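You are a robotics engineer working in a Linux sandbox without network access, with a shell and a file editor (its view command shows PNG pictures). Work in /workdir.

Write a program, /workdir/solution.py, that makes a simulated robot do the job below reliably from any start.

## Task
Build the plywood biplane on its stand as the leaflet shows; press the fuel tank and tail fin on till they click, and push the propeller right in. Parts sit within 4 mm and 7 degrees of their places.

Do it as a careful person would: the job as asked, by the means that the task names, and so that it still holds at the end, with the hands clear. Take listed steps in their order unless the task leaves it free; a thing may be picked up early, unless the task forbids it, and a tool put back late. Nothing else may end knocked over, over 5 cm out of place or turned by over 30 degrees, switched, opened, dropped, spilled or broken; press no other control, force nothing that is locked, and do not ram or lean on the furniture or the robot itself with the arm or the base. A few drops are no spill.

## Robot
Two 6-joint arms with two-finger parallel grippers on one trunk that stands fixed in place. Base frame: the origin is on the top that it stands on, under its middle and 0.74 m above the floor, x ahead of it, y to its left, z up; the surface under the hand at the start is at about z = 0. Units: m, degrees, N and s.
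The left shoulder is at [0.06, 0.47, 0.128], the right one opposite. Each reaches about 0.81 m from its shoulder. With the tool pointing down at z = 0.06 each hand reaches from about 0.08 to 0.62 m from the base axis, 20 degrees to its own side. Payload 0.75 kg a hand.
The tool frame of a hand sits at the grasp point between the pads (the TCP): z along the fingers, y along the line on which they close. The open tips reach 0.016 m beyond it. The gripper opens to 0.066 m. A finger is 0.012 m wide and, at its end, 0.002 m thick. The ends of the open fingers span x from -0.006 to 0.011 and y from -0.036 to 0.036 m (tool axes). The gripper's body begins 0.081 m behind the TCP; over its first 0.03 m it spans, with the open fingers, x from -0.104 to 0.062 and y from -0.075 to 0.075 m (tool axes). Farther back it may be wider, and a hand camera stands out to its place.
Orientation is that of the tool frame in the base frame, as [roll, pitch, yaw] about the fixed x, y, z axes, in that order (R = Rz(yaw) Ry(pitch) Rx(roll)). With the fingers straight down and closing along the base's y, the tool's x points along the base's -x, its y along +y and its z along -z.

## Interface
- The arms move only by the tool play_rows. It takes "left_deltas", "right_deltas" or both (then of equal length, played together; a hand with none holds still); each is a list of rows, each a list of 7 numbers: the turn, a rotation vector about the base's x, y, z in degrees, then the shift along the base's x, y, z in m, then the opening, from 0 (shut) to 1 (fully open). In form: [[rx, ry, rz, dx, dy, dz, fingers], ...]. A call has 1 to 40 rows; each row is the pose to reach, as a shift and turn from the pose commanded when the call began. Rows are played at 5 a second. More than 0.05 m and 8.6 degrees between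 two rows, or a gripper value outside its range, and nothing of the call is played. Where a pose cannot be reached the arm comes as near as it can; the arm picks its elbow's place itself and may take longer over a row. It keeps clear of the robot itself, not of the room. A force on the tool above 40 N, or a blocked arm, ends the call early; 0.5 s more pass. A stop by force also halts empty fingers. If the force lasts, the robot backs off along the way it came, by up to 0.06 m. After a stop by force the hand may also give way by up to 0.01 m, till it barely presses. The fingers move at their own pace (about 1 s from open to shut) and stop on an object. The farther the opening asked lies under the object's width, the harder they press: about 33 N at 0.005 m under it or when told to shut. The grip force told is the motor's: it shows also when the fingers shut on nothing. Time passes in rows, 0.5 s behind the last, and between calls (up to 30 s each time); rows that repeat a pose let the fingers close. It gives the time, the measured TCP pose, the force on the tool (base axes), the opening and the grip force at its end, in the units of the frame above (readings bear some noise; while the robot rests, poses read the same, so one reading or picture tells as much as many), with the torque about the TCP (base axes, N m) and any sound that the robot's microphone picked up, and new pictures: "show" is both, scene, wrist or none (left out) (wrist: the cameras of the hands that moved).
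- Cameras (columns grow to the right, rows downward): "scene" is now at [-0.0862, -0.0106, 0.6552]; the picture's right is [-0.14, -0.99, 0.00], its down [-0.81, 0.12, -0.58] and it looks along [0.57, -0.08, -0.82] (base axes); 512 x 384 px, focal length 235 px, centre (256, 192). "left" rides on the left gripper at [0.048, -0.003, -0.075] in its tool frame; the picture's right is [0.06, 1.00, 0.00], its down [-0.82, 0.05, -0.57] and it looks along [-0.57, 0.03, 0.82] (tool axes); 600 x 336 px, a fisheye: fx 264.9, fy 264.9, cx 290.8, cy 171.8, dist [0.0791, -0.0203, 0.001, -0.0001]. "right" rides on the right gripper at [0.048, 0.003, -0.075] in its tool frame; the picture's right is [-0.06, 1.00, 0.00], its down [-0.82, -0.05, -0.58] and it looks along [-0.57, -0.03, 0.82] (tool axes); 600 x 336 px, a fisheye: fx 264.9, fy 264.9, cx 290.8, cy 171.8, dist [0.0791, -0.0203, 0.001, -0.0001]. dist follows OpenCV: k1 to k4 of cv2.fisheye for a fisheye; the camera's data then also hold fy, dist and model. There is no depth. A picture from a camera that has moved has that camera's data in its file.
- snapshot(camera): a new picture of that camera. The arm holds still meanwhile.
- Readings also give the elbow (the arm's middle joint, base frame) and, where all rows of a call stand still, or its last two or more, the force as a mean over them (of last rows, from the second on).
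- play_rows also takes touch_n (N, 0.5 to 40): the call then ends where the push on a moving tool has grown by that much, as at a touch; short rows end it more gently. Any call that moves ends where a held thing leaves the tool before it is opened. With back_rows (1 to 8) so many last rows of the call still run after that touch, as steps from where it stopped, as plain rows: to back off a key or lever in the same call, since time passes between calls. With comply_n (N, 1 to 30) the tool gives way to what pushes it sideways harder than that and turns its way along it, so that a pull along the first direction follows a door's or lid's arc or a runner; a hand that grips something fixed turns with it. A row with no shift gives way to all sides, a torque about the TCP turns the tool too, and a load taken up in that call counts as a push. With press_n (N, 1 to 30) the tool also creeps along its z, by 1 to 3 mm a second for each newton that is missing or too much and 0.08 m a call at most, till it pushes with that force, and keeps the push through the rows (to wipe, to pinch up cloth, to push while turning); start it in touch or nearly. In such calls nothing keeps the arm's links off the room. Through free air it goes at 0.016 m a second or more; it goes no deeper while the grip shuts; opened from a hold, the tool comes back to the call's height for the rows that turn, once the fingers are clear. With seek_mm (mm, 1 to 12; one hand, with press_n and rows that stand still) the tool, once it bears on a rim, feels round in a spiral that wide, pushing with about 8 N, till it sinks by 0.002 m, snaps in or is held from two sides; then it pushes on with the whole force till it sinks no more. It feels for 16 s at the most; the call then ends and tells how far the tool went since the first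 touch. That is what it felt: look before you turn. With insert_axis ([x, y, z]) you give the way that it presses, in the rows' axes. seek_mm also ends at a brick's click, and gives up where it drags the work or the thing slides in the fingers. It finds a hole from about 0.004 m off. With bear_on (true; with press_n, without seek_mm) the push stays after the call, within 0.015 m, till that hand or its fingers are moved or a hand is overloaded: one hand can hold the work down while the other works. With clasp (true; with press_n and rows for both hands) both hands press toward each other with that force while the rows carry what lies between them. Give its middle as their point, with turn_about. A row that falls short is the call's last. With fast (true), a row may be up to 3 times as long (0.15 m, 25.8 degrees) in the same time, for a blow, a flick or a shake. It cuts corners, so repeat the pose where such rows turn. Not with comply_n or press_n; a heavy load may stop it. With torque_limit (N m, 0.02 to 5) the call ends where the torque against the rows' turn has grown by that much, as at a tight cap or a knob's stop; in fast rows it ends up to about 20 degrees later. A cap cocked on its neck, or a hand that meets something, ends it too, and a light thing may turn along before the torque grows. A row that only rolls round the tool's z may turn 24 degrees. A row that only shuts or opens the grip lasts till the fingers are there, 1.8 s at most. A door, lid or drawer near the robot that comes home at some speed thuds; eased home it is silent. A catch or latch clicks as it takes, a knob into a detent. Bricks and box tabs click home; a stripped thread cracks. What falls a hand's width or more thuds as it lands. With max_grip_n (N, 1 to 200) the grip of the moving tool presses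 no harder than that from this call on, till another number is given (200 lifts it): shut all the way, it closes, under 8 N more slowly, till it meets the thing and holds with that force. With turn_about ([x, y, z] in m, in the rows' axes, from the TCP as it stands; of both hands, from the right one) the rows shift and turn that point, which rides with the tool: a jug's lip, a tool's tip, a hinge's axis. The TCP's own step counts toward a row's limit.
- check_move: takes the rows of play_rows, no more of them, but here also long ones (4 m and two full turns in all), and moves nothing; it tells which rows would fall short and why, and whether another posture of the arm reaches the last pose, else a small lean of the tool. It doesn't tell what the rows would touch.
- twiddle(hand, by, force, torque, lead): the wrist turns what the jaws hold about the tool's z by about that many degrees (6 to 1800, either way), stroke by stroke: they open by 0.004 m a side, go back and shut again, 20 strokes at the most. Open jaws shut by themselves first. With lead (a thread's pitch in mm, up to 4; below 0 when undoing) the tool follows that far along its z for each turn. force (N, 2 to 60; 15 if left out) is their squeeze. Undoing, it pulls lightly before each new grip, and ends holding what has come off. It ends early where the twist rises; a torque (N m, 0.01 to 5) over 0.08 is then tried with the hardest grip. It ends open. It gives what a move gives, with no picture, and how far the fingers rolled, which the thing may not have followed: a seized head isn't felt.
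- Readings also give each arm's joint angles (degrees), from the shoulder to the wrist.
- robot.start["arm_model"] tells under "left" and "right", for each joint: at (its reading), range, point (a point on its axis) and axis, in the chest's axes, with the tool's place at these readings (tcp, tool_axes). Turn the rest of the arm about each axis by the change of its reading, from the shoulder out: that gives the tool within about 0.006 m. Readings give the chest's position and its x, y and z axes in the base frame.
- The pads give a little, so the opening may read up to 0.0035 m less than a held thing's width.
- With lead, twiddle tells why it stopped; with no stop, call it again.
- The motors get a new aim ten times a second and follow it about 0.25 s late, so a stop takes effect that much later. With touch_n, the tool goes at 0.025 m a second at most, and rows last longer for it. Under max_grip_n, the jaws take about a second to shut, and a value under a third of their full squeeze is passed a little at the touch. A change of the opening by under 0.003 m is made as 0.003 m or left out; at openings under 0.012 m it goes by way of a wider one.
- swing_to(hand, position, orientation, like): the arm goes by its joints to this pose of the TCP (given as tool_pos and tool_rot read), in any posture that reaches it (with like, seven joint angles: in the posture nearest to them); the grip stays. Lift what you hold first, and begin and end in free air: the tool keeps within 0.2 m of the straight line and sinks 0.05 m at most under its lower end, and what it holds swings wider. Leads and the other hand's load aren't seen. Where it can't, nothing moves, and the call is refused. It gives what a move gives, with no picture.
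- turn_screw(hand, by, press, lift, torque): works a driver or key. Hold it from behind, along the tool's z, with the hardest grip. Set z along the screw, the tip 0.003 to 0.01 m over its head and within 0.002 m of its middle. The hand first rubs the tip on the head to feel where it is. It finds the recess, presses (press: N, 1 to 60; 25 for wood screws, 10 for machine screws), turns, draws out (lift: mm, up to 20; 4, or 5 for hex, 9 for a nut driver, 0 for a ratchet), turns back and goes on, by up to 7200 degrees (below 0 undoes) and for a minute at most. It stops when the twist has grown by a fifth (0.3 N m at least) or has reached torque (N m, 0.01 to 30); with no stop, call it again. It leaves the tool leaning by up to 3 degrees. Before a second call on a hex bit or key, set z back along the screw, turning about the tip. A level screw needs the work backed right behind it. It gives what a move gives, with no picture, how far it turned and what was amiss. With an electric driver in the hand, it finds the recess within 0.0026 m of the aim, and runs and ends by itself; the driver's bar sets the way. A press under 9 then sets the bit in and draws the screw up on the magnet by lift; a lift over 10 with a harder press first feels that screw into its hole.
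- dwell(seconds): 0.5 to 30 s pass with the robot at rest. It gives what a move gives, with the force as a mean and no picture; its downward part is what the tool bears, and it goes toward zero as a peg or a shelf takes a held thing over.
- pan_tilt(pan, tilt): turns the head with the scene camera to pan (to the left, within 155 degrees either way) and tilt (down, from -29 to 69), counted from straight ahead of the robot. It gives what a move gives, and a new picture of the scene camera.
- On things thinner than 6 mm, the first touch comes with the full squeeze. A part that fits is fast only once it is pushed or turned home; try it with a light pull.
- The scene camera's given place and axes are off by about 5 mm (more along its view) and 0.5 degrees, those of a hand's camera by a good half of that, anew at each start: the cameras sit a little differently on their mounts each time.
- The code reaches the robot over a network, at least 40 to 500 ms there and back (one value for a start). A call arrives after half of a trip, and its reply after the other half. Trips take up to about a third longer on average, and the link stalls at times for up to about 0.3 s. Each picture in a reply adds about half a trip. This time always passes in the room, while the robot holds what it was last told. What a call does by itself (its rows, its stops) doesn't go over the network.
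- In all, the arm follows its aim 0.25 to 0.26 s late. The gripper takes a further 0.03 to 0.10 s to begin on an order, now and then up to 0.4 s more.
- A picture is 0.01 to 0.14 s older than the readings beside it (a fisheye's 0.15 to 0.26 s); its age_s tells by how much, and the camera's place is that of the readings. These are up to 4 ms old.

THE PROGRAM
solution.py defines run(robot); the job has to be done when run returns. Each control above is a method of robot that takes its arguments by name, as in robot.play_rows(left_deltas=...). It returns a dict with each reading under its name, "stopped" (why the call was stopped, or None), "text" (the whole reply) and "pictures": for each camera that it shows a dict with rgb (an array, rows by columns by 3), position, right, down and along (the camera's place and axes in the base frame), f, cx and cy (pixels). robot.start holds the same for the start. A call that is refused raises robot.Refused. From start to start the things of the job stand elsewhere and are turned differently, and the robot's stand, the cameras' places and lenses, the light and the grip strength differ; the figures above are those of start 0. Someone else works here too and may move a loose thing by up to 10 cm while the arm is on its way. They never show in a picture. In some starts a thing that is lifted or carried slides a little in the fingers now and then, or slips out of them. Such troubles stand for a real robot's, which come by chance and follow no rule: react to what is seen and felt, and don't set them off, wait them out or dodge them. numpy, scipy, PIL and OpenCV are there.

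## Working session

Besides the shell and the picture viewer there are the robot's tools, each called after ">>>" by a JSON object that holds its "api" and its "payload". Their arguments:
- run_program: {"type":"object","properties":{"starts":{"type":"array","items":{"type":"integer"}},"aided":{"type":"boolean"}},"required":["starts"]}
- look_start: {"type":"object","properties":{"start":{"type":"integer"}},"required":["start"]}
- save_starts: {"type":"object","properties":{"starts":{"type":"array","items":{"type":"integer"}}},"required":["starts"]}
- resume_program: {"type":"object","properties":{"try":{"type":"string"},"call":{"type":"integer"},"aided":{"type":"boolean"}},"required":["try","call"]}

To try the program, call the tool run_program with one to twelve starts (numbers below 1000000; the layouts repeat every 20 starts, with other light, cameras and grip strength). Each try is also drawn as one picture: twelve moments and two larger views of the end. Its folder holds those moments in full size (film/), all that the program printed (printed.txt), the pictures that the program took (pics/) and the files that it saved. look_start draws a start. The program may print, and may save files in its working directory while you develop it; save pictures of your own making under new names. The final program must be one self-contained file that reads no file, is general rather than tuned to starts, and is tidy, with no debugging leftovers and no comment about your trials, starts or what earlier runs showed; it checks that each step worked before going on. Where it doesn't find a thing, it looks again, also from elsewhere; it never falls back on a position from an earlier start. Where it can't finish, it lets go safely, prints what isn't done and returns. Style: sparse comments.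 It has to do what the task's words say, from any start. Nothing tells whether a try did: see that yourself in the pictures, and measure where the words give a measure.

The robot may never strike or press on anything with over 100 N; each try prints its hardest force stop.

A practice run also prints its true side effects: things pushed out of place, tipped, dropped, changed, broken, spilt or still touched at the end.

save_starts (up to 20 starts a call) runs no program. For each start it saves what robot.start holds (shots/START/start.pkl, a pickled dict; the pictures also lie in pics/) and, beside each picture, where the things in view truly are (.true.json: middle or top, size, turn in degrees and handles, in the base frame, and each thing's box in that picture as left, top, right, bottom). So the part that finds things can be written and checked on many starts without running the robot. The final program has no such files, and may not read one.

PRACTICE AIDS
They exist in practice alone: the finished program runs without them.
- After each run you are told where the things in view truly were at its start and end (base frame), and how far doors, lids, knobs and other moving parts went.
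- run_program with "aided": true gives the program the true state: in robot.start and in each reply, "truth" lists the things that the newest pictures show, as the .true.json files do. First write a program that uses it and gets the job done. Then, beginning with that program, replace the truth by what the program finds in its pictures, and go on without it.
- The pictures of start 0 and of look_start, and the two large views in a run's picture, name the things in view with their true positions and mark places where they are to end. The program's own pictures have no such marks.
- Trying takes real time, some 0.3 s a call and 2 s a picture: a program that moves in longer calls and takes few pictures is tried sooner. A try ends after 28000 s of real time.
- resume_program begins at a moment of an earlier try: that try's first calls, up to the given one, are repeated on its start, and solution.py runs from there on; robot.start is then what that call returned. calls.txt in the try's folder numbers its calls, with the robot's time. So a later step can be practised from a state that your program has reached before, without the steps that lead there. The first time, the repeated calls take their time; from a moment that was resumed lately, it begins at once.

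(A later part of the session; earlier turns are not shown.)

```bash
cd /workdir && sed -n 900,1400p solution.py
```

```text
        self.rng = np.random.default_rng(0)
        self.arms = [Arm(self.world, side, robot.start) for side in ('left', 'right')]
        self.stated = Camera.stated(robot.start['pictures']['scene'])
        self.head = Camera(self.world, 'head', self.stated, spread(5, .5))
        for arm in self.arms:
            arm.command, arm.adrift, arm.opening, arm.trim = arm.tool, True, WIDEST, np.array([0, -.24, -.06, 0, 0, 0]) * DEG

    def other(self, arm):
        return self.arms[arm is self.arms[0]]

    def call(self, control, **arguments):
        reply = getattr(self.robot, control)(**arguments)
        for arm in self.arms:
            if arm.side + '_tool_pos' in reply:
                arm.read(reply)
        heard = reply['text'].partition('heard')[2].partition('\n')[0]
        self.clicks += heard.count('snap') + heard.count('click') - heard.count('pop')
        return reply

    def snapshot(self, arm):
        return Picture(self.call('snapshot', camera=arm.side)['pictures'][arm.side], arm.camera)

    def look(self, arm, *focus):
        picture = self.snapshot(arm)
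        self.world.observe(picture, focus)
        arm.looks += arm.seen
        return picture

    def calibrate(self, arm):
        """Finds how a camera sits on its hand: what changes in the picture as the fingers shut gives their outline."""
        self.anchor(arm)
        before = self.snapshot(arm).image
        self.fingers(arm, .02)
        picture, centre = self.snapshot(arm), apply(arm.pose(), PAD)
        change = np.log((picture.image + 10) / (before + 10))
        moved = np.clip(norm(change - np.median(change, (0, 1)), axis=2) / .12 - .5, 0, 1)
        moved = cv2.erode(cv2.medianBlur(moved, 5), np.ones((3, 3)))[..., None]
        picture.image = np.float32(moved * COLOURS['dark'][0] + (1 - moved) * arm.camera.mat)
        G = self.world.relation(arm, arm.camera, centre)
        fit = Fit(picture, arm.bodies()[:2], [], centre, G @ self.world.cov @ G.T + spread(.03, .02))
        if fit.support > .55:
            self.world.constrain(G, fit.motion, np.linalg.inv(fit.information / 15 + np.linalg.inv(spread(30, 10))))
        self.fingers(arm, WIDEST)
        self.look(arm)

    def look_round(self, pan, tilt):
        data = self.call('pan_tilt', pan=pan, tilt=tilt)['pictures']['scene']
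        self.head.T, self.stated = Camera.stated(data) @ inv(self.stated) @ self.head.T, Camera.stated(data)
        self.head.loosen(spread(1.5, .2))
        picture = Picture(data, self.head)
        self.world.observe(picture)
        return picture

    def aim(self, arm, q, lead=0):
        """The pose to command so that the arm truly comes to rest at the joint angles q."""
        load = gravity_torques(arm.side, q)
        return fk(arm.side, np.clip(q - arm.error[:6] - arm.error[6:12] * load - arm.error[12:] + SAG * load + arm.trim + lead, *STOPS))

    def anchor(self, arm):
        """The arm's command; if that isn't known exactly, it gets one where it stands."""
        if arm.adrift:
            T = self.aim(arm, arm.q + arm.bias)
            with contextlib.suppress(self.robot.Refused):
                reply = self.call('swing_to', hand=arm.side, position=T[:3, 3].tolist(), like=arm.joints,
                                  orientation=Rotation.from_matrix(T[:3, :3]).as_euler('xyz', degrees=True).tolist())
                arm.command, arm.adrift = arm.tool if reply['stopped'] else T, bool(reply['stopped'])
        return arm.command

    def play(self, arm, poses):
        rows = []
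        for A, B in zip([self.anchor(arm), *poses], poses):
            d = between(A, B)
            n = int(max(norm(d[:3]) / .048, norm(d[3:]) / (8.3 * DEG))) + 1
            rows += [nudged(A, d * (k + 1) / n) for k in range(n)]
        for k in range(0, len(rows), 40):
            steps = np.array([between(arm.command, T) for T in rows[k:k + 40]])
            deltas = np.c_[steps[:, 3:] / DEG, steps[:, :3], [arm.opening / WIDEST] * len(steps)].tolist()
            reply = self.call('play_rows', **{arm.side + '_deltas': deltas}, show='none')
            arm.command = rows[k + len(steps) - 1]
            if reply['stopped'] or any('out of reach' in key for key in reply):
                arm.command, arm.adrift = arm.tool, True
                raise Trouble('a move ended early: %s' % (reply['stopped'] or 'out of reach'))

    def fingers(self, arm, opening):
        arm.opening = min(opening, WIDEST)
        for _ in range(3 * (abs(arm.width - arm.opening) > 1.5 * MM)):
            width = arm.width
            self.play(arm, [self.anchor(arm)] * 3)
            if abs(arm.width - arm.opening) < 1.5 * MM or abs(arm.width - width) < .3 * MM:
                break

    def follow(self, arm, poses, point=PAD, pushes=None, tail=6):
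        """Leads the tool through true poses, with a point of it pushing with the given forces.

        Moving joints are led by their friction, and the others are shaken by as much so that they don't stick.
        """
        last, rows, n = arm.q + arm.bias, [], len(poses) + tail
        for k in range(n):
            i = min(k, len(poses) - 1)
            q = ik(arm.side, poses[i])
            T, points, axes = chain(arm.side, q)
            J = np.cross(axes, apply(T, point) - points)
            if k == 0:
                signs = SIGNS[norm((SIGNS * FRICTION) @ J, axis=1).argmin()]
            moving, last = np.clip((q - last) / (.5 * FRICTION), -1, 1), q
            shake = 1.2 * signs * (-1) ** (k // 2) * min(1, (n - 1 - k) / max(tail / 2, 1))
            strain = 0 if pushes is None else J @ pushes[i] / STIFFNESS
            rows.append(self.aim(arm, q, strain + FRICTION * (.7 * moving + (1 - abs(moving)) * shake)))
        self.play(arm, rows)

    def glide(self, arm, T, speed=.025, tail=2):
        start, d = arm.pose(), between(arm.pose(), T)
        n = int(max(norm(d[:3]), norm(d[3:]) * .1) / speed * 5) + 1
        self.follow(arm, [nudged(start, d * (k + 1) / n) for k in range(n)], tail=tail)

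    def settle(self, arm, T, tolerance, point=PAD, tries=3):
        """Comes to rest with a point of the tool within the tolerance, if it can."""
        for _ in range(tries):
            self.glide(arm, T, tail=10)
            arm.trim = np.clip(arm.trim + .2 * (ik(arm.side, T) - arm.q - arm.bias), -.6 * DEG, .6 * DEG)
            if norm(apply(arm.pose(), point) - apply(T, point)) < tolerance:
                break

    def room(self, arm, q, obstacles, limit, width=None, load=None, partner=None):
        """The least gap, up to the limit, between an arm with its load and all else."""
        T, balls, width = fk(arm.side, q), limbs(arm.side, q), arm.width if width is None else width
        own = hand(T, width) + ([(load[0], T @ load[1])] if load else [])
        corners = np.vstack([apply(B, s.corners) for s, B in own])
        far = np.maximum(corners.max(0), balls.max(0) + .045)
        limit = min(limit, corners[:, 2].min(), balls[:, 2].min() - .045, 4 * (self.wall - far[1]), FRONT - far[0])
        if partner is not None:
            its = limbs(self.other(arm).side, partner)
            limit = min(limit, norm(balls[:, None] - its, axis=2).min() - .09, norm(corners[:, None] - its, axis=2).min() - .045)
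        for shape, B in obstacles:
            if shape.hi[2] > .1 or shape is PALM:
                limit = min(limit, shape.nearest(apply(inv(B), balls), limit + .045) - .045)
        if min(norm(corners - B[:3, 3] - .05 * Z, axis=1).min() for _, B in GUARDS) < .2:
            limit = gap(hand(self.aim(arm, q), width), GUARDS, limit - self.boldness) + self.boldness
        return gap(own, obstacles + FIXTURES, limit)

    def travel(self, arm, T):
        self.play(arm, [self.aim(arm, q) for q in Route(self, arm, ik(arm.side, T)).path()])

    def park(self, arm):
        if abs(arm.q + arm.bias - PARKED[arm.side]).max() > 6 * DEG:
            self.travel(arm, fk(arm.side, PARKED[arm.side]))


# ---------------------------------------------------------------- grips

class Part:
    """Where a part goes on the stand, on what, and how; and where it can be gripped.

    Its mouth is the middle of the joint's leading face, of the given size; it slides on by its depth.
    A site is (axis along which the fingers close, width, middle, cost of fitting the part with that grip).
    Its spot is (point, axes along which the fingertips may be open, opening) for pressing it down.
    """

    def __init__(self, place, on, depth, mouth, size, male, spot, sites, alike=(pose(),), axes=np.eye(3)):
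        self.place, self.depth, self.size = pose(p=np.array(place) * MM), depth * MM, np.array(size) * MM
        self.mouth, self.on, self.male, self.sites, self.alike = pose(axes, np.array(mouth) * MM), on, male, sites, alike
        self.out, self.spot = axes[:, 2], spot


def wing_sites(chord):
    return ([(Y, chord, (x, 0, z), abs(x) / 20 + abs(z - 3) / 4) for x in (0, -25, 25, -55, 55) for z in (.7, 3, 5.3)]
            + [(Z, 6, (15, y * (chord / 2 - 7), 3), 12) for y in (-1, 1)])


def likes(height=None, ends=True):
    """The turns that leave a part looking the same: end for end, and upside down."""
    return [A @ B for A in (pose(), pose(rz(np.pi)))[:1 + ends] for B in [pose()] + ([pose(ry(np.pi), height * MM * Z)] if height else [])]


PARTS = {
    'undercarriage': Part((0, -26, 8), 'stand', 12, (0, 0, 0), (24, 6), True, ((0, 0, 71), (X, Y), 0),
                          [(X, 6, (0, 0, 60), 0), (Y, 20, (0, 0, 60), .5), (X, 30, (0, 0, 49), .3), (Y, 36, (0, 0, 49), .3),
                           (Y, 6, (0, 0, 20), 1), (Y, 6, (23, 0, 30), 2), (Y, 6, (-23, 0, 30), 2)], likes()),
    'lower wing': Part((0, -26, 60), 'undercarriage', 19, (0, 0, 0), (6, 19), False, ((0, 0, 6), (X,), 18), wing_sites(42), likes(6)),
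    'fuselage': Part((0, 2.9, 66), 'undercarriage', 13, (0, -28.9, 0), (6, 19), False, ((0, 9, 25.7), (X, Y), 0),
                     [(X, 18.5, (0, y, z), abs(y + 25) / 25) for y, z in ((-62, 22), (-29, 24), (-10, 22), (10, 17), (35, 20))]
                     + [(X, 6, (0, -28.9, 46), .7), (Y, 20, (0, -28.9, 60), 6), (Z, 34.7, (0, -60, 17.3), 12)]),
    'strut': Part((78, -26, 60), 'lower wing', 6, (0, 0, 0), (6, 25), True, ((0, 0, 64), (Y,), 0),
                  [(X, 6, (0, 0, 54), .5), (Y, 36, (0, 0, 52), .3), (X, 6, (0, 0, 32), 0), (Y, 36, (0, 0, 12), .3), (X, 6, (0, 0, 10), 3)], likes(64)),
    'upper wing': Part((0, -26, 118), 'fuselage', 18, (0, 0, 0), (6, 19), False, ((0, 0, 6), (X,), 22), wing_sites(48), likes(6)),
    'tank': Part((0, -26, 124), 'fuselage', 12, (0, 0, 0), (6, 19), False, ((0, 0, 12.8), (Y,), 26),
                 [(X, 20, (0, y, z), abs(y) / 9) for y in (0, -9, 9) for z in (4.3, 8.5)] + [(Y, 36, (0, 0, z), .3) for z in (4.3, 8.5)]
                 + [(Z, 12.8, (0, y, 6.4), 9) for y in (-12, 12)], likes(12.8)),
    'tailplane': Part((0, 71, 91.7), 'fuselage', 18, (0, 0, 0), (6, 15), False, ((0, 0, 6), (X,), 16),
                      [(Y, 34, (0, 0, z), 0) for z in (.7, 5.3)] + [(Z, 6, (x, 9, 3), 3) for x in (-28, 28)], likes(6, False)),
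    'fin': Part((0, 72.2, 97.7), 'fuselage', 12, (0, -1.2, 0), (6, 15), False, ((0, -1.2, 12.9), (X,), 7.5),
                [(X, 6, (0, 2, 21.5), 0), (Y, 28, (0, -1.2, 8.5), .3), (X, 16, (0, -1.2, 8.5), .3), (X, 6, (0, 7, 33), 1)]),
    'propeller': Part((0, -75, 76), 'fuselage', 22, (0, 17, 10), (5, 5), True, ((0, -8.5, 17), (X,), 54),
                      [(Y, 6, (x, -8.5, 10), abs(x) / 12 - 1.5) for x in (-19, 19, -32, 32)] + [(Z, 16, (x, -8.5, 10), 1) for x in (-22, 22)]
                      + [(Z, 15, (0, -12.5, 10), 1)], likes(20, False), rx(np.pi / 2)),
}
SNAPPING = 'tank', 'fin'


class Grip:
    """A pose of the tool in a part's frame."""

    def __init__(self, T, width, cost, margin=16 * MM, askew=0):
        self.T, self.width, self.cost, self.askew = T, width, cost, askew
        self.opening = min(width + margin, WIDEST)


def backed(T, distance):
    return T @ pose(p=-distance * Z)


def grounded(name, start, grip, height):
    """The tool's pose for a grip on a loose part; fingertips that come near its underside are set at this height over it."""
    T = start @ grip.T
    low = min(apply(B, s.corners)[:, 2].min() for s, B in hand(T, grip.opening)[:2]) - apply(start, SHAPES[name].corners)[:, 2].min()
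    return shifted(T, (height - low) * Z * (abs(low) < 3.5 * MM))


@functools.cache
def grips(name, tight=False):
    """The grips on a part. Those for tight places open less, and may be askew."""
    found, body = [], [(SHAPES[name], pose())]
    for (axis, width, middle, cost), angle, sign in itertools.product(PARTS[name].sites, range(-165, 181, 15), (1, -1)):
        approach = turn(axis * angle * DEG) @ (X if axis[2] else -Z)
        frame = pose(np.c_[np.cross(sign * axis, approach), sign * axis, approach], np.array(middle) * MM)
        if gap(hand(frame @ pose(p=-PAD), (width + 5) * MM), body, 2 * MM) >= 1.5 * MM:
            for askew in (0, -8, 8) if tight else (0,):
                grip = Grip(frame @ pose(rx(askew * DEG)) @ pose(p=-PAD), width * MM, cost, (8 if tight else 16) * MM, abs(askew))
                if gap(hand(grip.T, grip.opening)[:2] + hand(backed(grip.T, 12 * MM), grip.opening)[:2], body, 2 * MM) >= 1.5 * MM:
                    found.append(grip)
    return found


def awkwardness(q):
    a = q / DEG
    return (max(55 - a[2], 0) / 25) ** 2 + (max(a[2] - 140, 0) / 20) ** 2 + (a[3] / 130) ** 2 + (max(35 - a[4], a[4] - 105, 0) / 18) ** 2 + (a[5] / 160) ** 4


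def strain(arm, poses):
    """How awkward these poses are, one after the other; infinite if the arm can't take them."""
    qs = np.array([ik(arm.side, T) for T in poses])
    if not reachable(qs) or np.ptp(qs, axis=0).max() > 60 * DEG:
        return np.inf
    return max(awkwardness(q) for q in qs)


def tilted(part, corner, amount):
    """The part's pose, in its own frame, with one corner of the joint leading."""
    angles = np.where(part.size < 10 * MM, 10, 6) * corner * amount * DEG * (.7 if part is PARTS['upper wing'] else 1)
    pivot = part.mouth @ pose(p=np.r_[corner * part.size / 2, 0])
    return pivot @ pose(turn([-angles[1], angles[0], 0])) @ inv(pivot)


CORNERS = np.array([(1, 1), (-1, -1), (1, -1), (-1, 1)])


class Planner:
    """Chooses arms and grips that take a part from where it is to its place."""

    def __init__(self, rig, thing, goal, obstacles=None):
        self.rig, self.thing, self.start, self.goal, self.part = rig, thing, thing.pose(), goal, PARTS[thing.name]
        self.obstacles = obstacles or rig.world.bodies(thing, *rig.arms)
        self.slack = 2.5 * MM * (thing.parent in rig.arms and not obstacles)
        if thing.parent is None:
            # A loose part that seems sunk into what it lies on is taken to lie on top.
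            above = min(apply(self.start, thing.shape.corners), key=lambda corner: corner[2]) + 4 * MM * Z
            self.start = shifted(self.start, max(4 * MM - cast(self.obstacles, above, -Z[None])[0][0], 0) * Z)

    def cramp(self, arm, poses, width, least):
        room = .008
        for T in poses:
            room = self.rig.room(arm, ik(arm.side, T), self.obstacles, room, width)
            if room < least - self.slack:
                return np.inf
        return (1 - room / .008) ** 2 * 2

    def picking(self, arm, grip):
        T = self.start @ grip.T
        cost = np.inf if T[2, 2] > .05 else strain(arm, [T, backed(T, .05), shifted(T, .04 * Z)]) * .6 + (1 + T[2, 2]) * 1.5
        if cost == np.inf:
            return cost
        if self.thing.parent in (None, *self.rig.arms):
            T = grounded(self.thing.name, self.start, grip, 2 * MM)
        return cost + self.cramp(arm, [T, backed(T, .02), backed(T, .05)], grip.opening, 1.2 * MM)

    def blinded(self, arm, grip, poses):
        """The cost of something coming close to the camera, or between it and the part."""
        eyes = np.array([apply(T, arm.camera.T[:3, 3]) for T in poses])
        cost = 7 * (1 - min(shape.nearest(apply(inv(B), eyes), .04) for shape, B in self.obstacles) / .04)
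        for eye, T in zip(eyes, poses) if cost else ():
            rays = apply(T @ inv(grip.T), self.thing.shape.skin[::7]) - eye
            cost += 8 * (cast(self.obstacles, eye - 4 * MM * Z, rays / norm(rays, axis=1)[:, None])[0] < .05).mean()
        return cost

    def surroundings(self):
        points = np.vstack([apply(B, shape.skin) for shape, B in self.obstacles])
        points = points[norm(points - apply(self.goal @ self.part.mouth, self.part.depth * Z), axis=1) < .035]
        return points[::len(points) // 40 + 1]

    def hidden(self, arm, T, width):
        """The share of what lies round the joint that is behind the fingers or outside the picture."""
        view = T @ arm.camera.T
        far = norm(self.surroundings - view[:3, 3], axis=1)
        rays = (self.surroundings - view[:3, 3]) / far[:, None]
        outside = (abs(rays @ view[:3, :2]) > [.82, .55]).any(1)
        return (outside | (cast(hand(T, width)[:2], view[:3, 3], rays, False)[0] < far)).sum() / max(len(far), 1)

    def corners(self, arm, grip, goal):
        entry = goal @ pose(p=self.part.out * self.part.depth)
        found = []
        for corner in CORNERS:
            T = entry @ tilted(self.part, corner, 1) @ grip.T
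            # Feeling upward for the hole in the nose would lift the model out of its joints.
            cost = strain(arm, [T, goal @ grip.T, shifted(T, goal[:3, :3] @ self.part.out * .02)]) + 3 * (self.part.mouth[2, :2] @ corner > .5)
            if cost < np.inf:
                found.append((cost + self.cramp(arm, [T], grip.width, 2 * MM) + self.blinded(arm, grip, [T, goal @ grip.T]), corner))
        return sorted((f for f in found if f[0] < np.inf), key=lambda f: f[0])

    def seating(self, arm, grip, alike):
        """The cost of fitting the part with this grip, turned as one of its likes."""
        T = self.goal @ alike @ grip.T
        if T[2, 2] > .05 or strain(arm, [T, backed(T, .04)]) == np.inf:
            return np.inf
        hovering = shifted(T, self.goal[:3, :3] @ self.part.out * (self.part.depth + 4 * MM))
        cost = grip.cost + (1 + T[2, 2]) * 3 + 10 * max(self.hidden(arm, hovering, grip.width) - .3, 0)
        cost += self.cramp(arm, [T], grip.width + 5 * MM, .5 * MM)
        cost += cost < np.inf and self.cramp(arm, [backed(T, .015), backed(T, .04)], grip.width + 10 * MM, 2 * MM)
        corners = self.corners(arm, Grip(alike @ grip.T, grip.width, 0), self.goal) if cost < np.inf else []
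        return cost + corners[0][0] + .2 * (4 - len(corners)) if corners else np.inf

    def best_seating(self, arm, grip):
        # A part is kept the way up that it came; the tank clicks no other way.
        flip = np.inf if self.thing.name in SNAPPING else 20 * self.thing.sided
        return min(((self.seating(arm, grip, alike) + (flip if alike[2, 2] < 0 else 0), alike) for alike in self.part.alike), key=lambda s: s[0])

    @staticmethod
    def apart(first, second):
        """Whether two hands can hold the part together, and come and go."""
        a, b = first.T, second.T
        if a[:3, 2] @ b[:3, 2] > .5:
            return False
        holding = hand(a, first.width), hand(b, second.width)
        moving = [hand(g.T, g.width + .012) + hand(backed(g.T, .02), g.width + .012) for g in (first, second)]
        return all(gap(x, y, .006) >= .005 for x, y in ((moving[0], holding[1]), (moving[1], holding[0])))

    def meeting(self, giver, first, second):
        """A pose of the part at which one hand can pass it to the other."""
        taker, rng = self.rig.other(giver), self.rig.rng
        across = unit(first.T[:3, 2] - second.T[:3, 2]) * (1 if giver.side == 'right' else -1)
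        base = turn(unit(np.cross(across, Y)) * np.arccos(np.clip(across @ Y, -1, 1)))
        middle, options = (first.T[:3, 3] + second.T[:3, 3]) / 2, []
        for _ in range(500):
            R = turn(rng.normal(size=3) * .35) @ ry(rng.uniform(-np.pi, np.pi)) @ base
            spot = rng.uniform([.12, -.25, .07], [.42, .25, .26])
            H = pose(R, spot - R @ middle)
            cost = strain(giver, [H @ first.T, backed(H @ first.T, .04)])
            cost += cost < np.inf and strain(taker, [H @ second.T, backed(H @ second.T, .05)])
            if cost < np.inf:
                options.append((cost * .5 + spot[2] * 6 + 1.5 * np.exp(-(norm(spot[:2] - self.goal[:2, 3]) / .13) ** 2), H))
        for cost, H in sorted(options, key=lambda o: o[0])[:60]:
            qs = [ik(giver.side, H @ first.T), ik(taker.side, H @ second.T)]
            if all(self.rig.room(arm, ik(arm.side, T), self.obstacles, .021, WIDEST, load, q) > .02 for arm, T, load, q in (
                    (giver, H @ first.T, (self.thing.shape, inv(first.T)), None), (giver, backed(H @ first.T, .05), None, qs[1]),
                    (taker, H @ second.T, None, None), (taker, backed(H @ second.T, .05), None, qs[0]))):
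                return cost, H
        return np.inf, None

    def picks(self, tight, avoid=(), among=None):
        """The ways to pick the part up as (cost, arm, grip), the best first."""
        self.rig.boldness = 6 * MM * tight
        found = [(self.picking(arm, grip) + grip.askew / 8 + avoid.count((arm, grip)), arm, grip)
                 for arm in self.rig.arms if arm.held in (None, self.thing) for grip in among or grips(self.thing.name, tight)]
        return sorted((f for f in found if f[0] < np.inf), key=lambda f: f[0])

    def pinches(self):
        """Some rough grips, wherever the fingers can span the part, as (arm, grip)."""
        skin, centre, found = apply(self.start, self.thing.shape.skin), self.thing.centre(), []
        for point, yaw in itertools.product([centre, *(.2 * centre + .8 * skin[::len(skin) // 24])], np.arange(0, 360, 15) * DEG):
            local = (skin - point) @ rz(yaw)
            halves = [local[abs(local[:, 0] - x) < 4 * MM] for x in (-4 * MM, 4 * MM)]
            if all(map(len, halves)):
                lows, highs = np.array([h.min(0) for h in halves]), np.array([h.max(0) for h in halves])
                span, skew = highs[:, 1].max() - lows[:, 1].min(), np.ptp(lows[:, 1]) + np.ptp(highs[:, 1])
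                middle = point + rz(yaw) @ [0, lows[:, 1].min() + span / 2, lows[:, 2].min() + 7 * MM]
                for arm, lean in itertools.product(self.rig.arms, range(-60, 61, 20)) if span < .057 else ():
                    T = pose(rz(yaw) @ DOWN @ ry(lean * DEG), middle) @ pose(p=-PAD)
                    cost = norm(middle - centre) / .01 + span / .02 + skew / .002 + abs(lean) / 30 + strain(arm, [T])
                    found.append((cost, arm, Grip(inv(self.start) @ T, span, 20, 9 * MM, 12)))
        return list(itertools.islice(((arm, grip) for _, arm, grip in sorted(found, key=lambda f: f[0]) if self.picking(arm, grip) < np.inf
                                      and gap(hand(grip.T, grip.opening), [(self.thing.shape, pose())], MM) >= MM), 12))

    def ends(self):
        found = [(self.best_seating(arm, grip)[0], arm, grip) for arm in self.rig.arms for grip in grips(self.thing.name)]
        return [f for f in found if f[0] < np.inf]

    def plan(self, starts):
        """The least cost from one of the starts on, and a list of (arm, grip, where that grip is taken)."""
        plans = [(cost + self.best_seating(arm, grip)[0], [(arm, grip, None)]) for cost, arm, grip in starts]
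        best = min(plans, key=lambda p: p[0], default=(np.inf, None))
        if best[0] > 7 and starts:
            pairs = sorted(((a[0] + b[0] + 3, a, b) for a in starts for b in self.ends if a[1] is not b[1]), key=lambda p: p[0])
            tried = 0
            for cost, (_, giver, first), (_, taker, second) in pairs[:1500]:
                if cost + 1.5 > best[0] or tried > 25:
                    break
                if self.apart(first, second):
                    tried += 1
                    extra, H = self.meeting(giver, first, second)
                    if cost + extra < best[0]:
                        best = cost + extra, [(giver, first, None), (taker, second, H)]
        return best if best[0] < np.inf else (np.inf, None)


# ---------------------------------------------------------------- finding things

STEPS = ['undercarriage', 'lower wing', 'fuselage', 'strut', 'strut', 'upper wing', 'tank', 'tailplane', 'fin', 'propeller']
HEAD_POSES = [(0, 55), (12, 62), (-25, 50), (25, 50)]
SIGHT = unit(np.array([-.36, 0, .93]))
ANY_WAY = [unit(np.array(v, float)) for v in itertools.product((-1, 0, 1), repeat=3) if any(v)]


def holder(name, x, y, z, yaw=0):
    return name, pose(rz(yaw * DEG), np.array([x, y, z]) * MM)


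HOLDERS = {'wing board': [holder('upper wing', 0, 68, 25), holder('lower wing', 0, -5, 25), holder('tailplane', -72, -76, 25)],
           'fuselage board': [holder('strut', 16.5, -46, 4), holder('strut', 54.5, -46, 4), holder('propeller', 90.5, -30, 33, 90),
                              holder('fuselage', -15.4, 52, 16, -90), holder('undercarriage', -66, -48, 4)]}


def upright(up):
    return rx(np.pi) if up @ Z < -.99 else turn(unit(np.cross(up, Z)) * np.arccos(min(up @ Z, 1)))


@functools.cache
def rests(name):
    """The ways up, in its own axes, in which a part can lie on a level top."""
    shape = SHAPES[name]
    points = np.random.default_rng(0).uniform(shape.lo, shape.hi, (4000, 3))
    middle = points[np.min([piece.distance(points) for piece in shape.pieces], 0) < 0].mean(0)
    hull, found = ConvexHull(shape.corners), []
    normals, heights = hull.equations[:, :3], -hull.equations @ np.r_[middle, 1]
    for k in np.argsort(heights):
        rise = heights - heights[k] * (normals @ normals[k])
        if rise.min() > -1e-5 and (rise > .012 * MM)[normals @ normals[k] < .9999].all() and all(-normals[k] @ up < .9 for up in found):
            found.append(-normals[k])
    return found


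class Search:
    """Where a picture differs from what is known, and how a missing thing would explain that."""

    def __init__(self, picture, world):
        self.picture, self.world, self.cargo = picture, world, []
        self.cost = np.minimum(picture.table[Picture.index(picture.image)], 7).astype(np.float32)
        self.update()

    def laden(self, name, T):
        return [(SHAPES[name], T)] + [(shape, T @ B) for shape, B in self.cargo]

    def update(self):
        self.view, self.known = self.picture.camera.pose(), self.world.bodies() + FEET
        (w, h), eye = self.picture.size, self.view[:3, 3]
        uv = np.stack(np.meshgrid(np.arange(1., w + 1, 3), np.arange(1., h + 1, 3)), -1)
        rays = self.picture.rays(uv).reshape(-1, 3) @ self.view[:3, :3].T
        far, body, material, _ = cast(self.known, eye, rays)
        self.ground = (eye + rays * far[:, None]).reshape(*uv.shape[:2], 3)
        valid = ((self.ground[..., :2] > self.world.mat[0]) & (self.ground[..., :2] < self.world.mat[1])).all(-1) & self.picture.within(uv, 0)
        low = np.array([s.hi[2] < .1 and s not in (*FINGERS, PALM) for s, _ in self.known] + [True])[body]
        valid &= (norm(self.ground, axis=-1) > .06) & (low & (far < (1.2 if self.picture.lens is None else .42))).reshape(valid.shape)

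        def full(mask):
            return np.kron(mask.reshape(valid.shape).astype(np.uint8), np.ones((3, 3), np.uint8))[:h, :w]

        usual = np.full((h, w), 7, np.float32)
        for m in np.unique(material):
            usual = np.where(cv2.dilate(full(material == m), np.ones((5, 5))), np.minimum(usual, self.cost[..., m]), usual)
        self.evidence = usual[..., None] - self.cost - .7
        # On a grey board a white thing shows by its edges alone.
        light, size = np.log(self.picture.image.mean(2) + 8), 5 if self.picture.lens is None else 15
        board = cv2.erode(full(material == GREY), np.ones((5 + size // 3,) * 2))
        busy = (abs(cv2.GaussianBlur(light, (0, 0), .8) - cv2.GaussianBlur(light, (0, 0), 1.8)) > .014) * board
        busy = cv2.morphologyEx(busy, cv2.MORPH_CLOSE, cv2.getStructuringElement(cv2.MORPH_ELLIPSE, (size, size)))
        bright = light > cv2.GaussianBlur(light * board, (0, 0), 3 * size) / (cv2.GaussianBlur(board * 1., (0, 0), 3 * size) + 1e-6) + .13
        self.evidence[..., WHITE] = np.where(board, cv2.erode(busy, np.ones((2, 2))) * (2.7 + 3 * bright) - 1, self.evidence[..., WHITE])
        self.evidence *= full(valid)[..., None]

    def blobs(self, shape):
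        main = [m for m in shape.materials if MATERIALS[m] not in ('dark', 'edge')]
        worth = (self.evidence[..., shape.materials].max(-1) > 1.5).astype(np.uint8)
        count, labels, boxes, middles = cv2.connectedComponentsWithStats(cv2.morphologyEx(worth, cv2.MORPH_CLOSE, np.ones((3, 3))))
        strength = np.maximum(self.evidence[..., main].max(-1).ravel() - 1.5, 0)
        total, mass = np.bincount(labels.ravel(), strength > 0, count), np.bincount(labels.ravel(), strength, count)
        found = []
        for k in np.argsort(-mass[1:])[:12] + 1:
            u, v = middles[k].astype(int) // 3
            point = self.ground[v, u]
            share = total[k] * (norm(point - self.view[:3, 3]) / self.picture.f) ** 2 / shape.area
            if share > .03 and point[0] < .55 and point[2] < .15:
```

```bash
cd /workdir && sed -n 1400,1790p solution.py
```

```text
            if share > .03 and point[0] < .55 and point[2] < .15:
                found.append((abs(np.log(share / .5)) - np.log(mass[k] / total[k]), point, boxes[k, :4]))
        return [f[1:] for f in sorted(found, key=lambda f: f[0])[:4]]

    def guesses(self, name, point, box, ups):
        """Slides the thing's silhouettes over one blob."""
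        shape, eye, half = SHAPES[name], self.view[:3, 3], 14 if name in PARTS else 22
        ahead = unit(point - eye)
        right = unit(np.cross(ahead, self.view[:3, 1]))
        axes = np.array([right, np.cross(ahead, right), ahead])
        pitch = shape.radius / half / (norm(point - eye) - .02)
        reach = half + int(min(max(box[2:]) / 2 / self.picture.f / pitch, 50)) + 3

        def fan(n):
            d = np.stack([*np.meshgrid(*[np.arange(-n, n + 1) * pitch] * 2), np.ones((2 * n + 1,) * 2)], -1) @ axes
            return d / norm(d, axis=-1, keepdims=True)

        wide, narrow = fan(reach), fan(half).reshape(-1, 3)
        uv = self.picture.project(wide @ self.view[:3, :3]).astype(np.float32)
        blur = max(pitch * self.picture.f * .4, .3)
        maps = {m: cv2.remap(cv2.GaussianBlur(self.evidence[..., m], (0, 0), blur), uv[..., 0], uv[..., 1], cv2.INTER_LINEAR)
                for s, _ in self.laden(name, pose()) for m in s.materials}
        found = []
        for up in ups:
            for yaw in np.arange(0, 360, 20 if shape.radius < .04 else 10):
                R = rz(yaw * DEG) @ upright(up)
                height = shape.mid @ R[2] + (point[2] - (shape.corners @ R[2]).min() if name in PARTS else 0)

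                def placed(d):
                    return pose(R, eye + d * (height - eye[2]) / min(d[2], -.05) - R @ shape.mid)

                _, body, material, _ = cast(self.laden(name, placed(ahead)), eye, narrow, floor=False)
                material = np.where(body >= 0, material, -1).reshape(2 * half + 1, -1)
                score = sum(cv2.matchTemplate(maps[m], (material == m).astype(np.float32), cv2.TM_CCORR) for m in maps)
                v, u = np.unravel_index(score.argmax(), score.shape)
                found.append((score[v, u] * (pitch * self.picture.f) ** 2, placed(wide[v + half, u + half])))
        return found

    def agreement(self, name, T, rays=3000):
        """The evidence under the thing's silhouette, in all and on average, and how much of it is in view."""
        own = self.laden(name, T)
        uv = self.picture.project(apply(inv(self.view) @ T, SHAPES[name].skin))
        lo, hi = np.maximum(uv.min(0), 0), np.minimum(uv.max(0), self.picture.size - 1)
        step = max(1, np.sqrt(np.prod(np.maximum(hi - lo, 0)) / rays))
        grid = np.stack(np.meshgrid(np.arange(lo[0], hi[0], step), np.arange(lo[1], hi[1], step)), -1).reshape(-1, 2).round()
        _, body, material, _ = cast(own + self.known, self.view[:3, 3], self.picture.rays(grid) @ self.view[:3, :3].T)
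        mine = (body >= 0) & (body < len(own))
        u, v = grid[mine].astype(int).T
        evidence = self.evidence[v, u, material[mine]].sum()
        return evidence * step ** 2, evidence / max(len(u), 1), self.picture.within(uv, 0).mean()

    def candidates(self, name, ups, hunches=()):
        shape, tried, results = SHAPES[name], [], []
        guesses = [g for point, box in self.blobs(shape) for g in self.guesses(name, point, box, ups)]
        guesses = sorted(guesses + [(self.agreement(name, T, 500)[0] * 1.3, T) for T in hunches], key=lambda g: -g[0])
        for score, T in guesses[:150]:
            corners = np.vstack([apply(B, s.corners) for s, B in self.laden(name, T)])
            if score <= max(.4 * guesses[0][0], 0) or len(tried) >= (10 if max([0] + [r[0] for r in results]) > .8 else 30):
                break
            if any(norm(corners[::2, None] - other, axis=2).min(1).max() < min(.3 * shape.radius, .025) for other in tried):
                continue
            tried.append(corners)
            free = np.array([1, 1, 1] if name in PARTS else [.02, .02, 1])
            for k in (1, .4):
                centre = apply(T, shape.mid)
                cov = spread(free[[2, 2, 0]] * shape.radius * 70 * k, free * min(.3 / shape.radius + 2, 13) * k)
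                ray = unit(centre - self.view[:3, 3])
                cov[:3, :3] += np.outer(ray, ray) * (.012 * k * free[0]) ** 2
                fit = Fit(self.picture, self.laden(name, T), self.known, centre, cov)
                T = nudged(pose(p=centre), fit.motion) @ pose(p=-centre) @ T
                if fit.support < .25:
                    break
            results.append((fit.support, *self.agreement(name, T), T, fit))
        return results


class Finder:
    """Keeps track of the things of the job."""

    def __init__(self, rig):
        self.rig, self.world = rig, rig.world
        self.furniture = {name: self.missing(name) for name in ('stand', *HOLDERS)}
        self.stand, self.leaflet, self.parts = self.furniture['stand'], self.missing('leaflet'), [self.missing(name) for name in STEPS]
        self.find_furniture(Picture(rig.robot.start['pictures']['scene'], rig.head))

    def missing(self, name):
        thing = Thing(self.world, name, pose(), spread(1, 1))
        thing.found, thing.sided = False, True
        return thing

    def right_way_up(self, thing, T):
        """Of the poses that look alike, the one with the top up or, as after tipping off a board, outward."""
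        outward = min((T[:3, 3] - self.furniture[name].centre() for name in HOLDERS), key=norm) * [1, 1, 0]
        T = max((T @ alike for alike in PARTS[thing.name].alike), key=lambda T: T[:3, 2] @ (Z + .3 * unit(outward)))
        thing.sided = T[2, 2] > .5
        return T

    def identify(self, thing, search, ups, hunches=(), least=.55):
        """Takes the best fitting of the search's candidates for the thing, if one is good enough."""
        search.cargo = [(p.shape, inv(thing.pose()) @ p.pose()) for p in self.parts if p.found and p.on(thing)]
        if not thing.T[:3, 3].any():
            search.cargo = [(SHAPES[name], T) for name, T in HOLDERS.get(thing.name, [])[:3]]
        found = [c for c in search.candidates(thing.name, ups, hunches)
                 if c[0] > least and c[2] > .3 and c[3] > .6 and -.015 < apply(c[4], thing.shape.corners)[:, 2].min() < .15]
        if not found:
            return False
        *_, T, fit = max(found, key=lambda c: c[0] ** 2 * c[1])
        if thing in self.parts:
            thing.reset(self.right_way_up(thing, T), spread(30, 20))
        else:
            thing.reset(T, spread(np.array([30, 30, .1]), np.array([.1, .1, 10])))
        thing.found = thing.seen = True
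        G = self.world.relation(thing, search.picture.camera, thing.centre())
        self.world.constrain(G, np.zeros(6), np.linalg.inv(fit.information / 4 + np.linalg.inv(spread(15, 10))))
        search.update()
        return True

    def fill(self, board):
        """Supposes that the parts which are still missing are in the board's holders."""
        supposed = []
        for name, T in HOLDERS.get(board.name, []):
            thing = next((p for p in self.parts if p.name == name and not p.found), None)
            if thing and gap([(thing.shape, board.pose() @ T)], [b for p in self.parts for b in p.bodies()], MM) >= MM:
                thing.reset(T, spread(np.array([1, 1, .4]), np.array([.5, .5, .8])), board)
                thing.found = True
                supposed.append(thing)
        return supposed

    def backing(self, base):
        """How well the last picture bore out a thing and what is on it."""
        fits = [t.fit for t in [base] + self.parts if t.fit and (t is base or t.on(base))]
        return sum(fit.support * fit.count for fit in fits) / max(sum(fit.count for fit in fits), 1)

    def find_furniture(self, picture):
        self.find_leaflet(picture)
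        self.stand.seen &= self.backing(self.stand) > .62
        lost = [t for t in self.furniture.values() if not t.seen]
        before = [(t.found, t.T) for t in lost]
        for thing in lost:
            thing.found = False
        search = Search(picture, self.world) if lost else None
        for thing, (found, T) in zip(lost, before):
            if not self.identify(thing, search, [Z], [T] * found):
                thing.found = found
            elif not found and self.fill(thing):
                search.update()

    def find_leaflet(self, picture):
        """The leaflet stands at the far side, often against the light, and shows by its edges alone."""
        doubt, others = spread(np.array([20, 35, .1]), np.array([.02, .02, 5])), self.world.bodies(self.leaflet) + FEET
        shape, guesses = leaflet(0), [pose(rz(-np.pi / 2), (x, y, 0)) for x in (.5, .55, .6, .65) for y in (-.2, -.1, 0, .1, .2)]
        fits = [(Fit(picture, [(shape, T)], others, T[:3, 3], doubt), T) for T in guesses]
        fit, T = max(fits, key=lambda f: (f[0].support - .3) * f[0].count)
        if fit.support > .6 and (fit.support - .3) * fit.count > 45:
            self.leaflet.T, self.leaflet.found = nudged(T, fit.motion), True

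    def survey(self):
        rig = self.rig
        for arm in rig.arms:
            if not arm.looks:
                rig.calibrate(arm)
        for pan, tilt in HEAD_POSES:
            self.clear_view()
            self.find_furniture(rig.look_round(pan, tilt))
            if all(t.found for t in (*self.furniture.values(), self.leaflet)):
                break
        # The wall on the left leaves a margin beside the boards.
        rig.wall = max([rig.wall] + [apply(T, s.corners)[:, 1].max() + .13 for name in HOLDERS for s, T in self.furniture[name].bodies()])
        self.world.mat[:, 1] = rig.wall - 1.2, rig.wall - .02
        for name in ('fuselage board', 'wing board', 'stand'):
            board = self.furniture[name]
            if not board.found:
                raise Trouble('the %s is not to be seen' % name)
            held = [p for p in self.parts if p.parent is board]
            self.inspect(board, *held, distance=.25)
            if not board.seen:
                self.look_over()
                self.inspect(board, *held, distance=.25)
            for part in held:
                part.found = part.seen
        for part in self.parts:
            if not part.found:
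                self.search(part)

    def clear_view(self):
        for arm in self.rig.arms:
            self.rig.park(arm)

    def viewpoint(self, points, distance, arms, visited, thing, side):
        """An arm, and a pose from which its camera has a good view of the points."""
        rig, options, centre = self.rig, [], points.mean(0)
        for arm in arms:
            eye = arm.camera.T[:3, 3]
            for yaw, lean in itertools.product(range(0, 360, 15), (0, 15, 30, 45)):
                R = rz(yaw * DEG) @ DOWN @ ry(-lean * DEG)
                T = pose(R, centre - R @ (eye + SIGHT * distance))
                cost = strain(arm, [T]) * .7 + abs(lean - 15) / 40 + norm(ik(arm.side, T) - arm.q) * .3 + 4 * (R @ SIGHT) @ side
                options.append((cost + sum(3 * np.exp(-(norm(apply(T, eye) - v) / distance * 1.5) ** 2) for v in visited), arm, T))
        best, others = (np.inf, None, None), self.world.bodies(thing, *rig.arms)
        for cost, arm, T in sorted(options, key=lambda o: o[0]):
            if cost >= best[0]:
                break
            eye = apply(T, arm.camera.T[:3, 3])
            far = norm(points - eye, axis=1)
            cost += 4 * (cast(others, eye, (points - eye) / far[:, None])[0] < far - 3 * MM).mean()
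            if cost < best[0] and rig.room(arm, ik(arm.side, T), others + (thing.bodies() if thing else []), .021, WIDEST) > .02:
                best = cost, arm, T
        if best[1] is None and distance > .26:
            raise Trouble('no place to look from')
        return best[1:] if best[1] else self.viewpoint(points, distance + .04, arms, visited, thing, side)

    def go_and_see(self, points, distance, visited, thing=None, side=0 * Z):
        rig = self.rig
        arm, T = self.viewpoint(points, distance, [a for a in rig.arms if not a.held], visited, thing, side)
        rig.park(rig.other(arm))
        rig.travel(arm, T)
        rig.fingers(arm, WIDEST)
        visited.append(arm.camera.pose()[:3, 3])
        return arm

    def inspect(self, thing, *others, distance=.17, visited=None, side=0 * Z):
        """Looks closely at a thing where it is thought to be, if possible from the given side."""
        arm = self.go_and_see(apply(thing.pose(), thing.shape.skin[::5]), distance, [] if visited is None else visited, thing, side)
        return self.rig.look(arm, thing, *others)

    def rest(self, thing):
        """A loose part touches what is under it."""
        points = apply(thing.pose(), thing.shape.corners)
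        under = [b for t in self.furniture.values() for b in t.bodies()]
        height = np.min([points[:, 2]] + [s.pieces[0].distance(apply(inv(T), points)) for s, T in under], 0)
        if abs(height.min()) < 8 * MM:
            G = about(-points[height.argmin()])[2:3] @ thing.jacobian()
            self.world.constrain(G, -height.min(keepdims=True), np.eye(1) * (.7 * MM) ** 2)
            up = max((thing.pose()[:3, :3] @ up for up in rests(thing.name)), key=lambda up: up[2])
            if up[2] > np.cos(10 * DEG) and gap(thing.bodies(), self.world.bodies(thing), 3 * MM) > 2 * MM:
                self.world.constrain(thing.jacobian()[3:5], np.cross(up, Z)[:2], np.eye(2) * (.7 * DEG) ** 2)

    def recognise(self, thing, picture, visited):
        """Searches a close picture for a part, and confirms it from another side."""
        search = Search(picture, self.world)
        if not (self.identify(thing, search, rests(thing.name), least=.7) or self.identify(thing, search, ANY_WAY, least=.5)):
            return False
        self.rest(thing)
        for _ in range(3):
            picture = self.inspect(thing, distance=.11 + thing.shape.radius, visited=visited)
            if thing.seen and thing.fit.support > .65:
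                self.rest(thing)
                return True
            thing.found = False
            if not self.identify(thing, Search(picture, self.world), rests(thing.name) + ANY_WAY, [thing.pose()], .5):
                break
        thing.found = False
        return False

    def look_over(self):
        self.clear_view()
        for pan, tilt in HEAD_POSES:
            self.find_furniture(self.rig.look_round(pan, tilt))
            if all(t.seen for t in self.furniture.values()):
                break

    def locate(self, thing):
        """Looks for a part where it was, then there again if what it lay on has been moved, then all over."""
        for _ in range(thing.found * (1 + (thing.parent is not None))):
            self.inspect(thing)
            if thing.seen:
                return
            if thing.parent is not None:
                self.look_over()
        self.search(thing)

    def search(self, thing):
        """Finds a part: where the head sees something of its colour, or else by going over the table."""
        last, visited = thing.centre() if thing.T[:3, 3].any() else self.furniture['wing board'].centre(), []
        thing.found = False
        for pan, tilt in HEAD_POSES[:2]:
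            self.clear_view()
            picture = self.rig.look_round(pan, tilt)
            self.find_furniture(picture)
            for point, _ in Search(picture, self.world).blobs(thing.shape)[:3]:
                if self.search_at(thing, point, visited):
                    return
        for point in sorted(np.array(list(itertools.product((.12, .27, .42), np.arange(-.52, .5, .165), [0]))), key=lambda p: norm(p - last)):
            if self.search_at(thing, point, visited):
                return
        raise Trouble('the %s is not to be found' % thing.name)

    def search_at(self, thing, point, visited):
        try:
            arm = self.go_and_see(np.array([point + .01 * Z]), .21, visited)
            return self.recognise(thing, self.rig.look(arm), visited)
        except Trouble:
            thing.found = False
            return False


# ---------------------------------------------------------------- the job

LOOSENESS = spread(np.array([.2, .2, .3]), np.array([.5, 1.1, .6]))


class Fitting:
    """Joins a held part to its bearer: one corner of the joint goes in first and feels for the walls.

    A stage is the corner's place (x, y and height in mm from the joint's entry), the tilt and the push (N).
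    """

    def __init__(self, job, arm, thing, corner):
        self.job, self.rig, self.arm, self.thing, self.part, self.corner = job, job.rig, arm, thing, PARTS[thing.name], corner
        self.axes, self.tip = self.part.mouth[:3, :3], apply(self.part.mouth, np.r_[corner * self.part.size / 2, 0])
        self.inward, self.depth = corner * (1 if self.part.male else -1), self.part.depth / MM
        self.stage, self.entered, self.fixed, self.grasp = np.r_[self.place(), 0, 0, 0, 0], False, None, thing.T
        # The stand slides under a firm push from the front, and the lower wing dips under a strut.
        self.firmness, self.give = (.35, 20 * DEG) if thing is job.propeller else (1, 10 * DEG)
        self.lean, self.dip = (1.25 if corner[0] * thing.place[0, 3] > 0 else .8, 1.5) if thing in job.struts else (1, 0)

    def tool(self, stage):
        goal = self.job.goal(self.thing, self.entered) if self.fixed is None else self.fixed
        shift = self.axes @ (stage[:3] * MM + self.part.depth * Z)
        return goal @ pose(p=shift) @ tilted(self.part, self.corner, stage[3] * self.lean) @ inv(self.thing.T)

    def place(self):
        return ((apply(inv(self.job.goal(self.thing)) @ self.thing.pose(), self.tip) - self.tip) @ self.axes - self.part.depth * Z) / MM

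    def go(self, place, tilt, push=(0, 0, 0), rows=8, tail=4):
        stage = np.r_[place, tilt, push]
        stages = np.linspace(self.stage, stage, rows + 1)[1:]
        pushes = self.firmness * stages[:, 4:] @ (self.job.goal(self.thing)[:3, :3] @ self.axes).T
        self.rig.follow(self.arm, [self.tool(s) for s in stages], apply(self.thing.T, self.tip), pushes, tail)
        self.stage = stage

    def line(self):
        """The x and y along which the part slides. Seen from above, the shaft may seem too high or low while it is in its hole."""
        return self.place()[:2] * (self.thing is self.job.propeller)

    def drift(self):
        """How far the bearer has already given way in the direction in which the corner feels."""
        nominal = inv(self.job.goal(self.thing)) @ self.job.stand.pose() @ self.thing.place
        return (self.tip - apply(nominal, self.tip)) @ self.axes[:, :2] @ self.inward / MM

    def push(self, force, rows=8, tail=4):
        self.go(np.r_[self.line(), -self.depth], 0, -force * Z, rows, tail)

    def look(self, touched=True):
        bearer = self.job.bearer(self.thing)
        self.job.watch(self.arm, self.thing, touched, bearer)
        if not bearer.seen and self.job.backing(self.job.stand) < .5:
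            raise Trouble('the %s is not where it should be' % bearer.name)
        if norm(between(self.grasp, self.thing.T)[3:]) > self.give:
            raise Trouble('the %s has turned in the fingers' % self.thing.name)
        place = self.place()
        self.thing.sunk = -place[2] > .4 * self.depth and abs(place[:2]).max() < 4
        return place

    def astray(self):
        """Whether the propeller's shaft is beside the hole, or is prising the nose up."""
        return self.thing is self.job.propeller and (abs(self.place()[:2]).max() > 5 or self.job.askew())

    def hover(self):
        rig, arm, aside = self.rig, self.arm, -2.6 * self.inward
        self.stage = np.r_[aside, 14, 1, 0, 0, 0]
        if norm(self.place()) > 40:
            rig.travel(arm, self.tool(self.stage + [0, 0, 20, 0, 0, 0, 0]))
            self.look(False)
        rig.glide(arm, self.tool(self.stage), tail=4)
        self.look(False)
        self.stage[2] = 4
        for _ in range(3):
            rig.settle(arm, self.tool(self.stage), MM, apply(self.thing.T, self.tip), 1)
            if abs(self.look(False)[:2] - aside).max() < 1.3:
                break

    def enter(self):
        self.hover()
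        if self.dip:
            self.fixed = self.job.goal(self.thing)
        self.go(np.r_[self.stage[:2], -.5 - self.dip], 1, -2 * Z)
        beyond, (likely, sure) = np.full(2, .6), (2, 2) if self.thing is self.job.propeller else (2.3, 3.4)
        for rows in (12, 6, 6, 6):
            self.go(np.r_[beyond * self.inward, -1 - self.dip], 1, np.r_[.2 * self.inward, -2], rows)
            place = self.look()
            short = -place[:2] * self.inward
            if -place[2] > (likely if short.max() < .7 else sure) or short.min() < -2 or self.job.askew():
                break
            beyond += np.clip(short + .8, 0, 2)
        self.stage[:3], self.fixed = place, None
        return -place[2] > (0 if abs(place[:2]).max() < 1.15 else likely - .1) and not self.astray()

    def slide(self):
        self.go(np.r_[(self.stage[:2] + self.line()) / 2, self.stage[2] - .5], 0, np.r_[.1 * self.inward, -2], rows=10)
        height = self.look()[2] + self.depth
```

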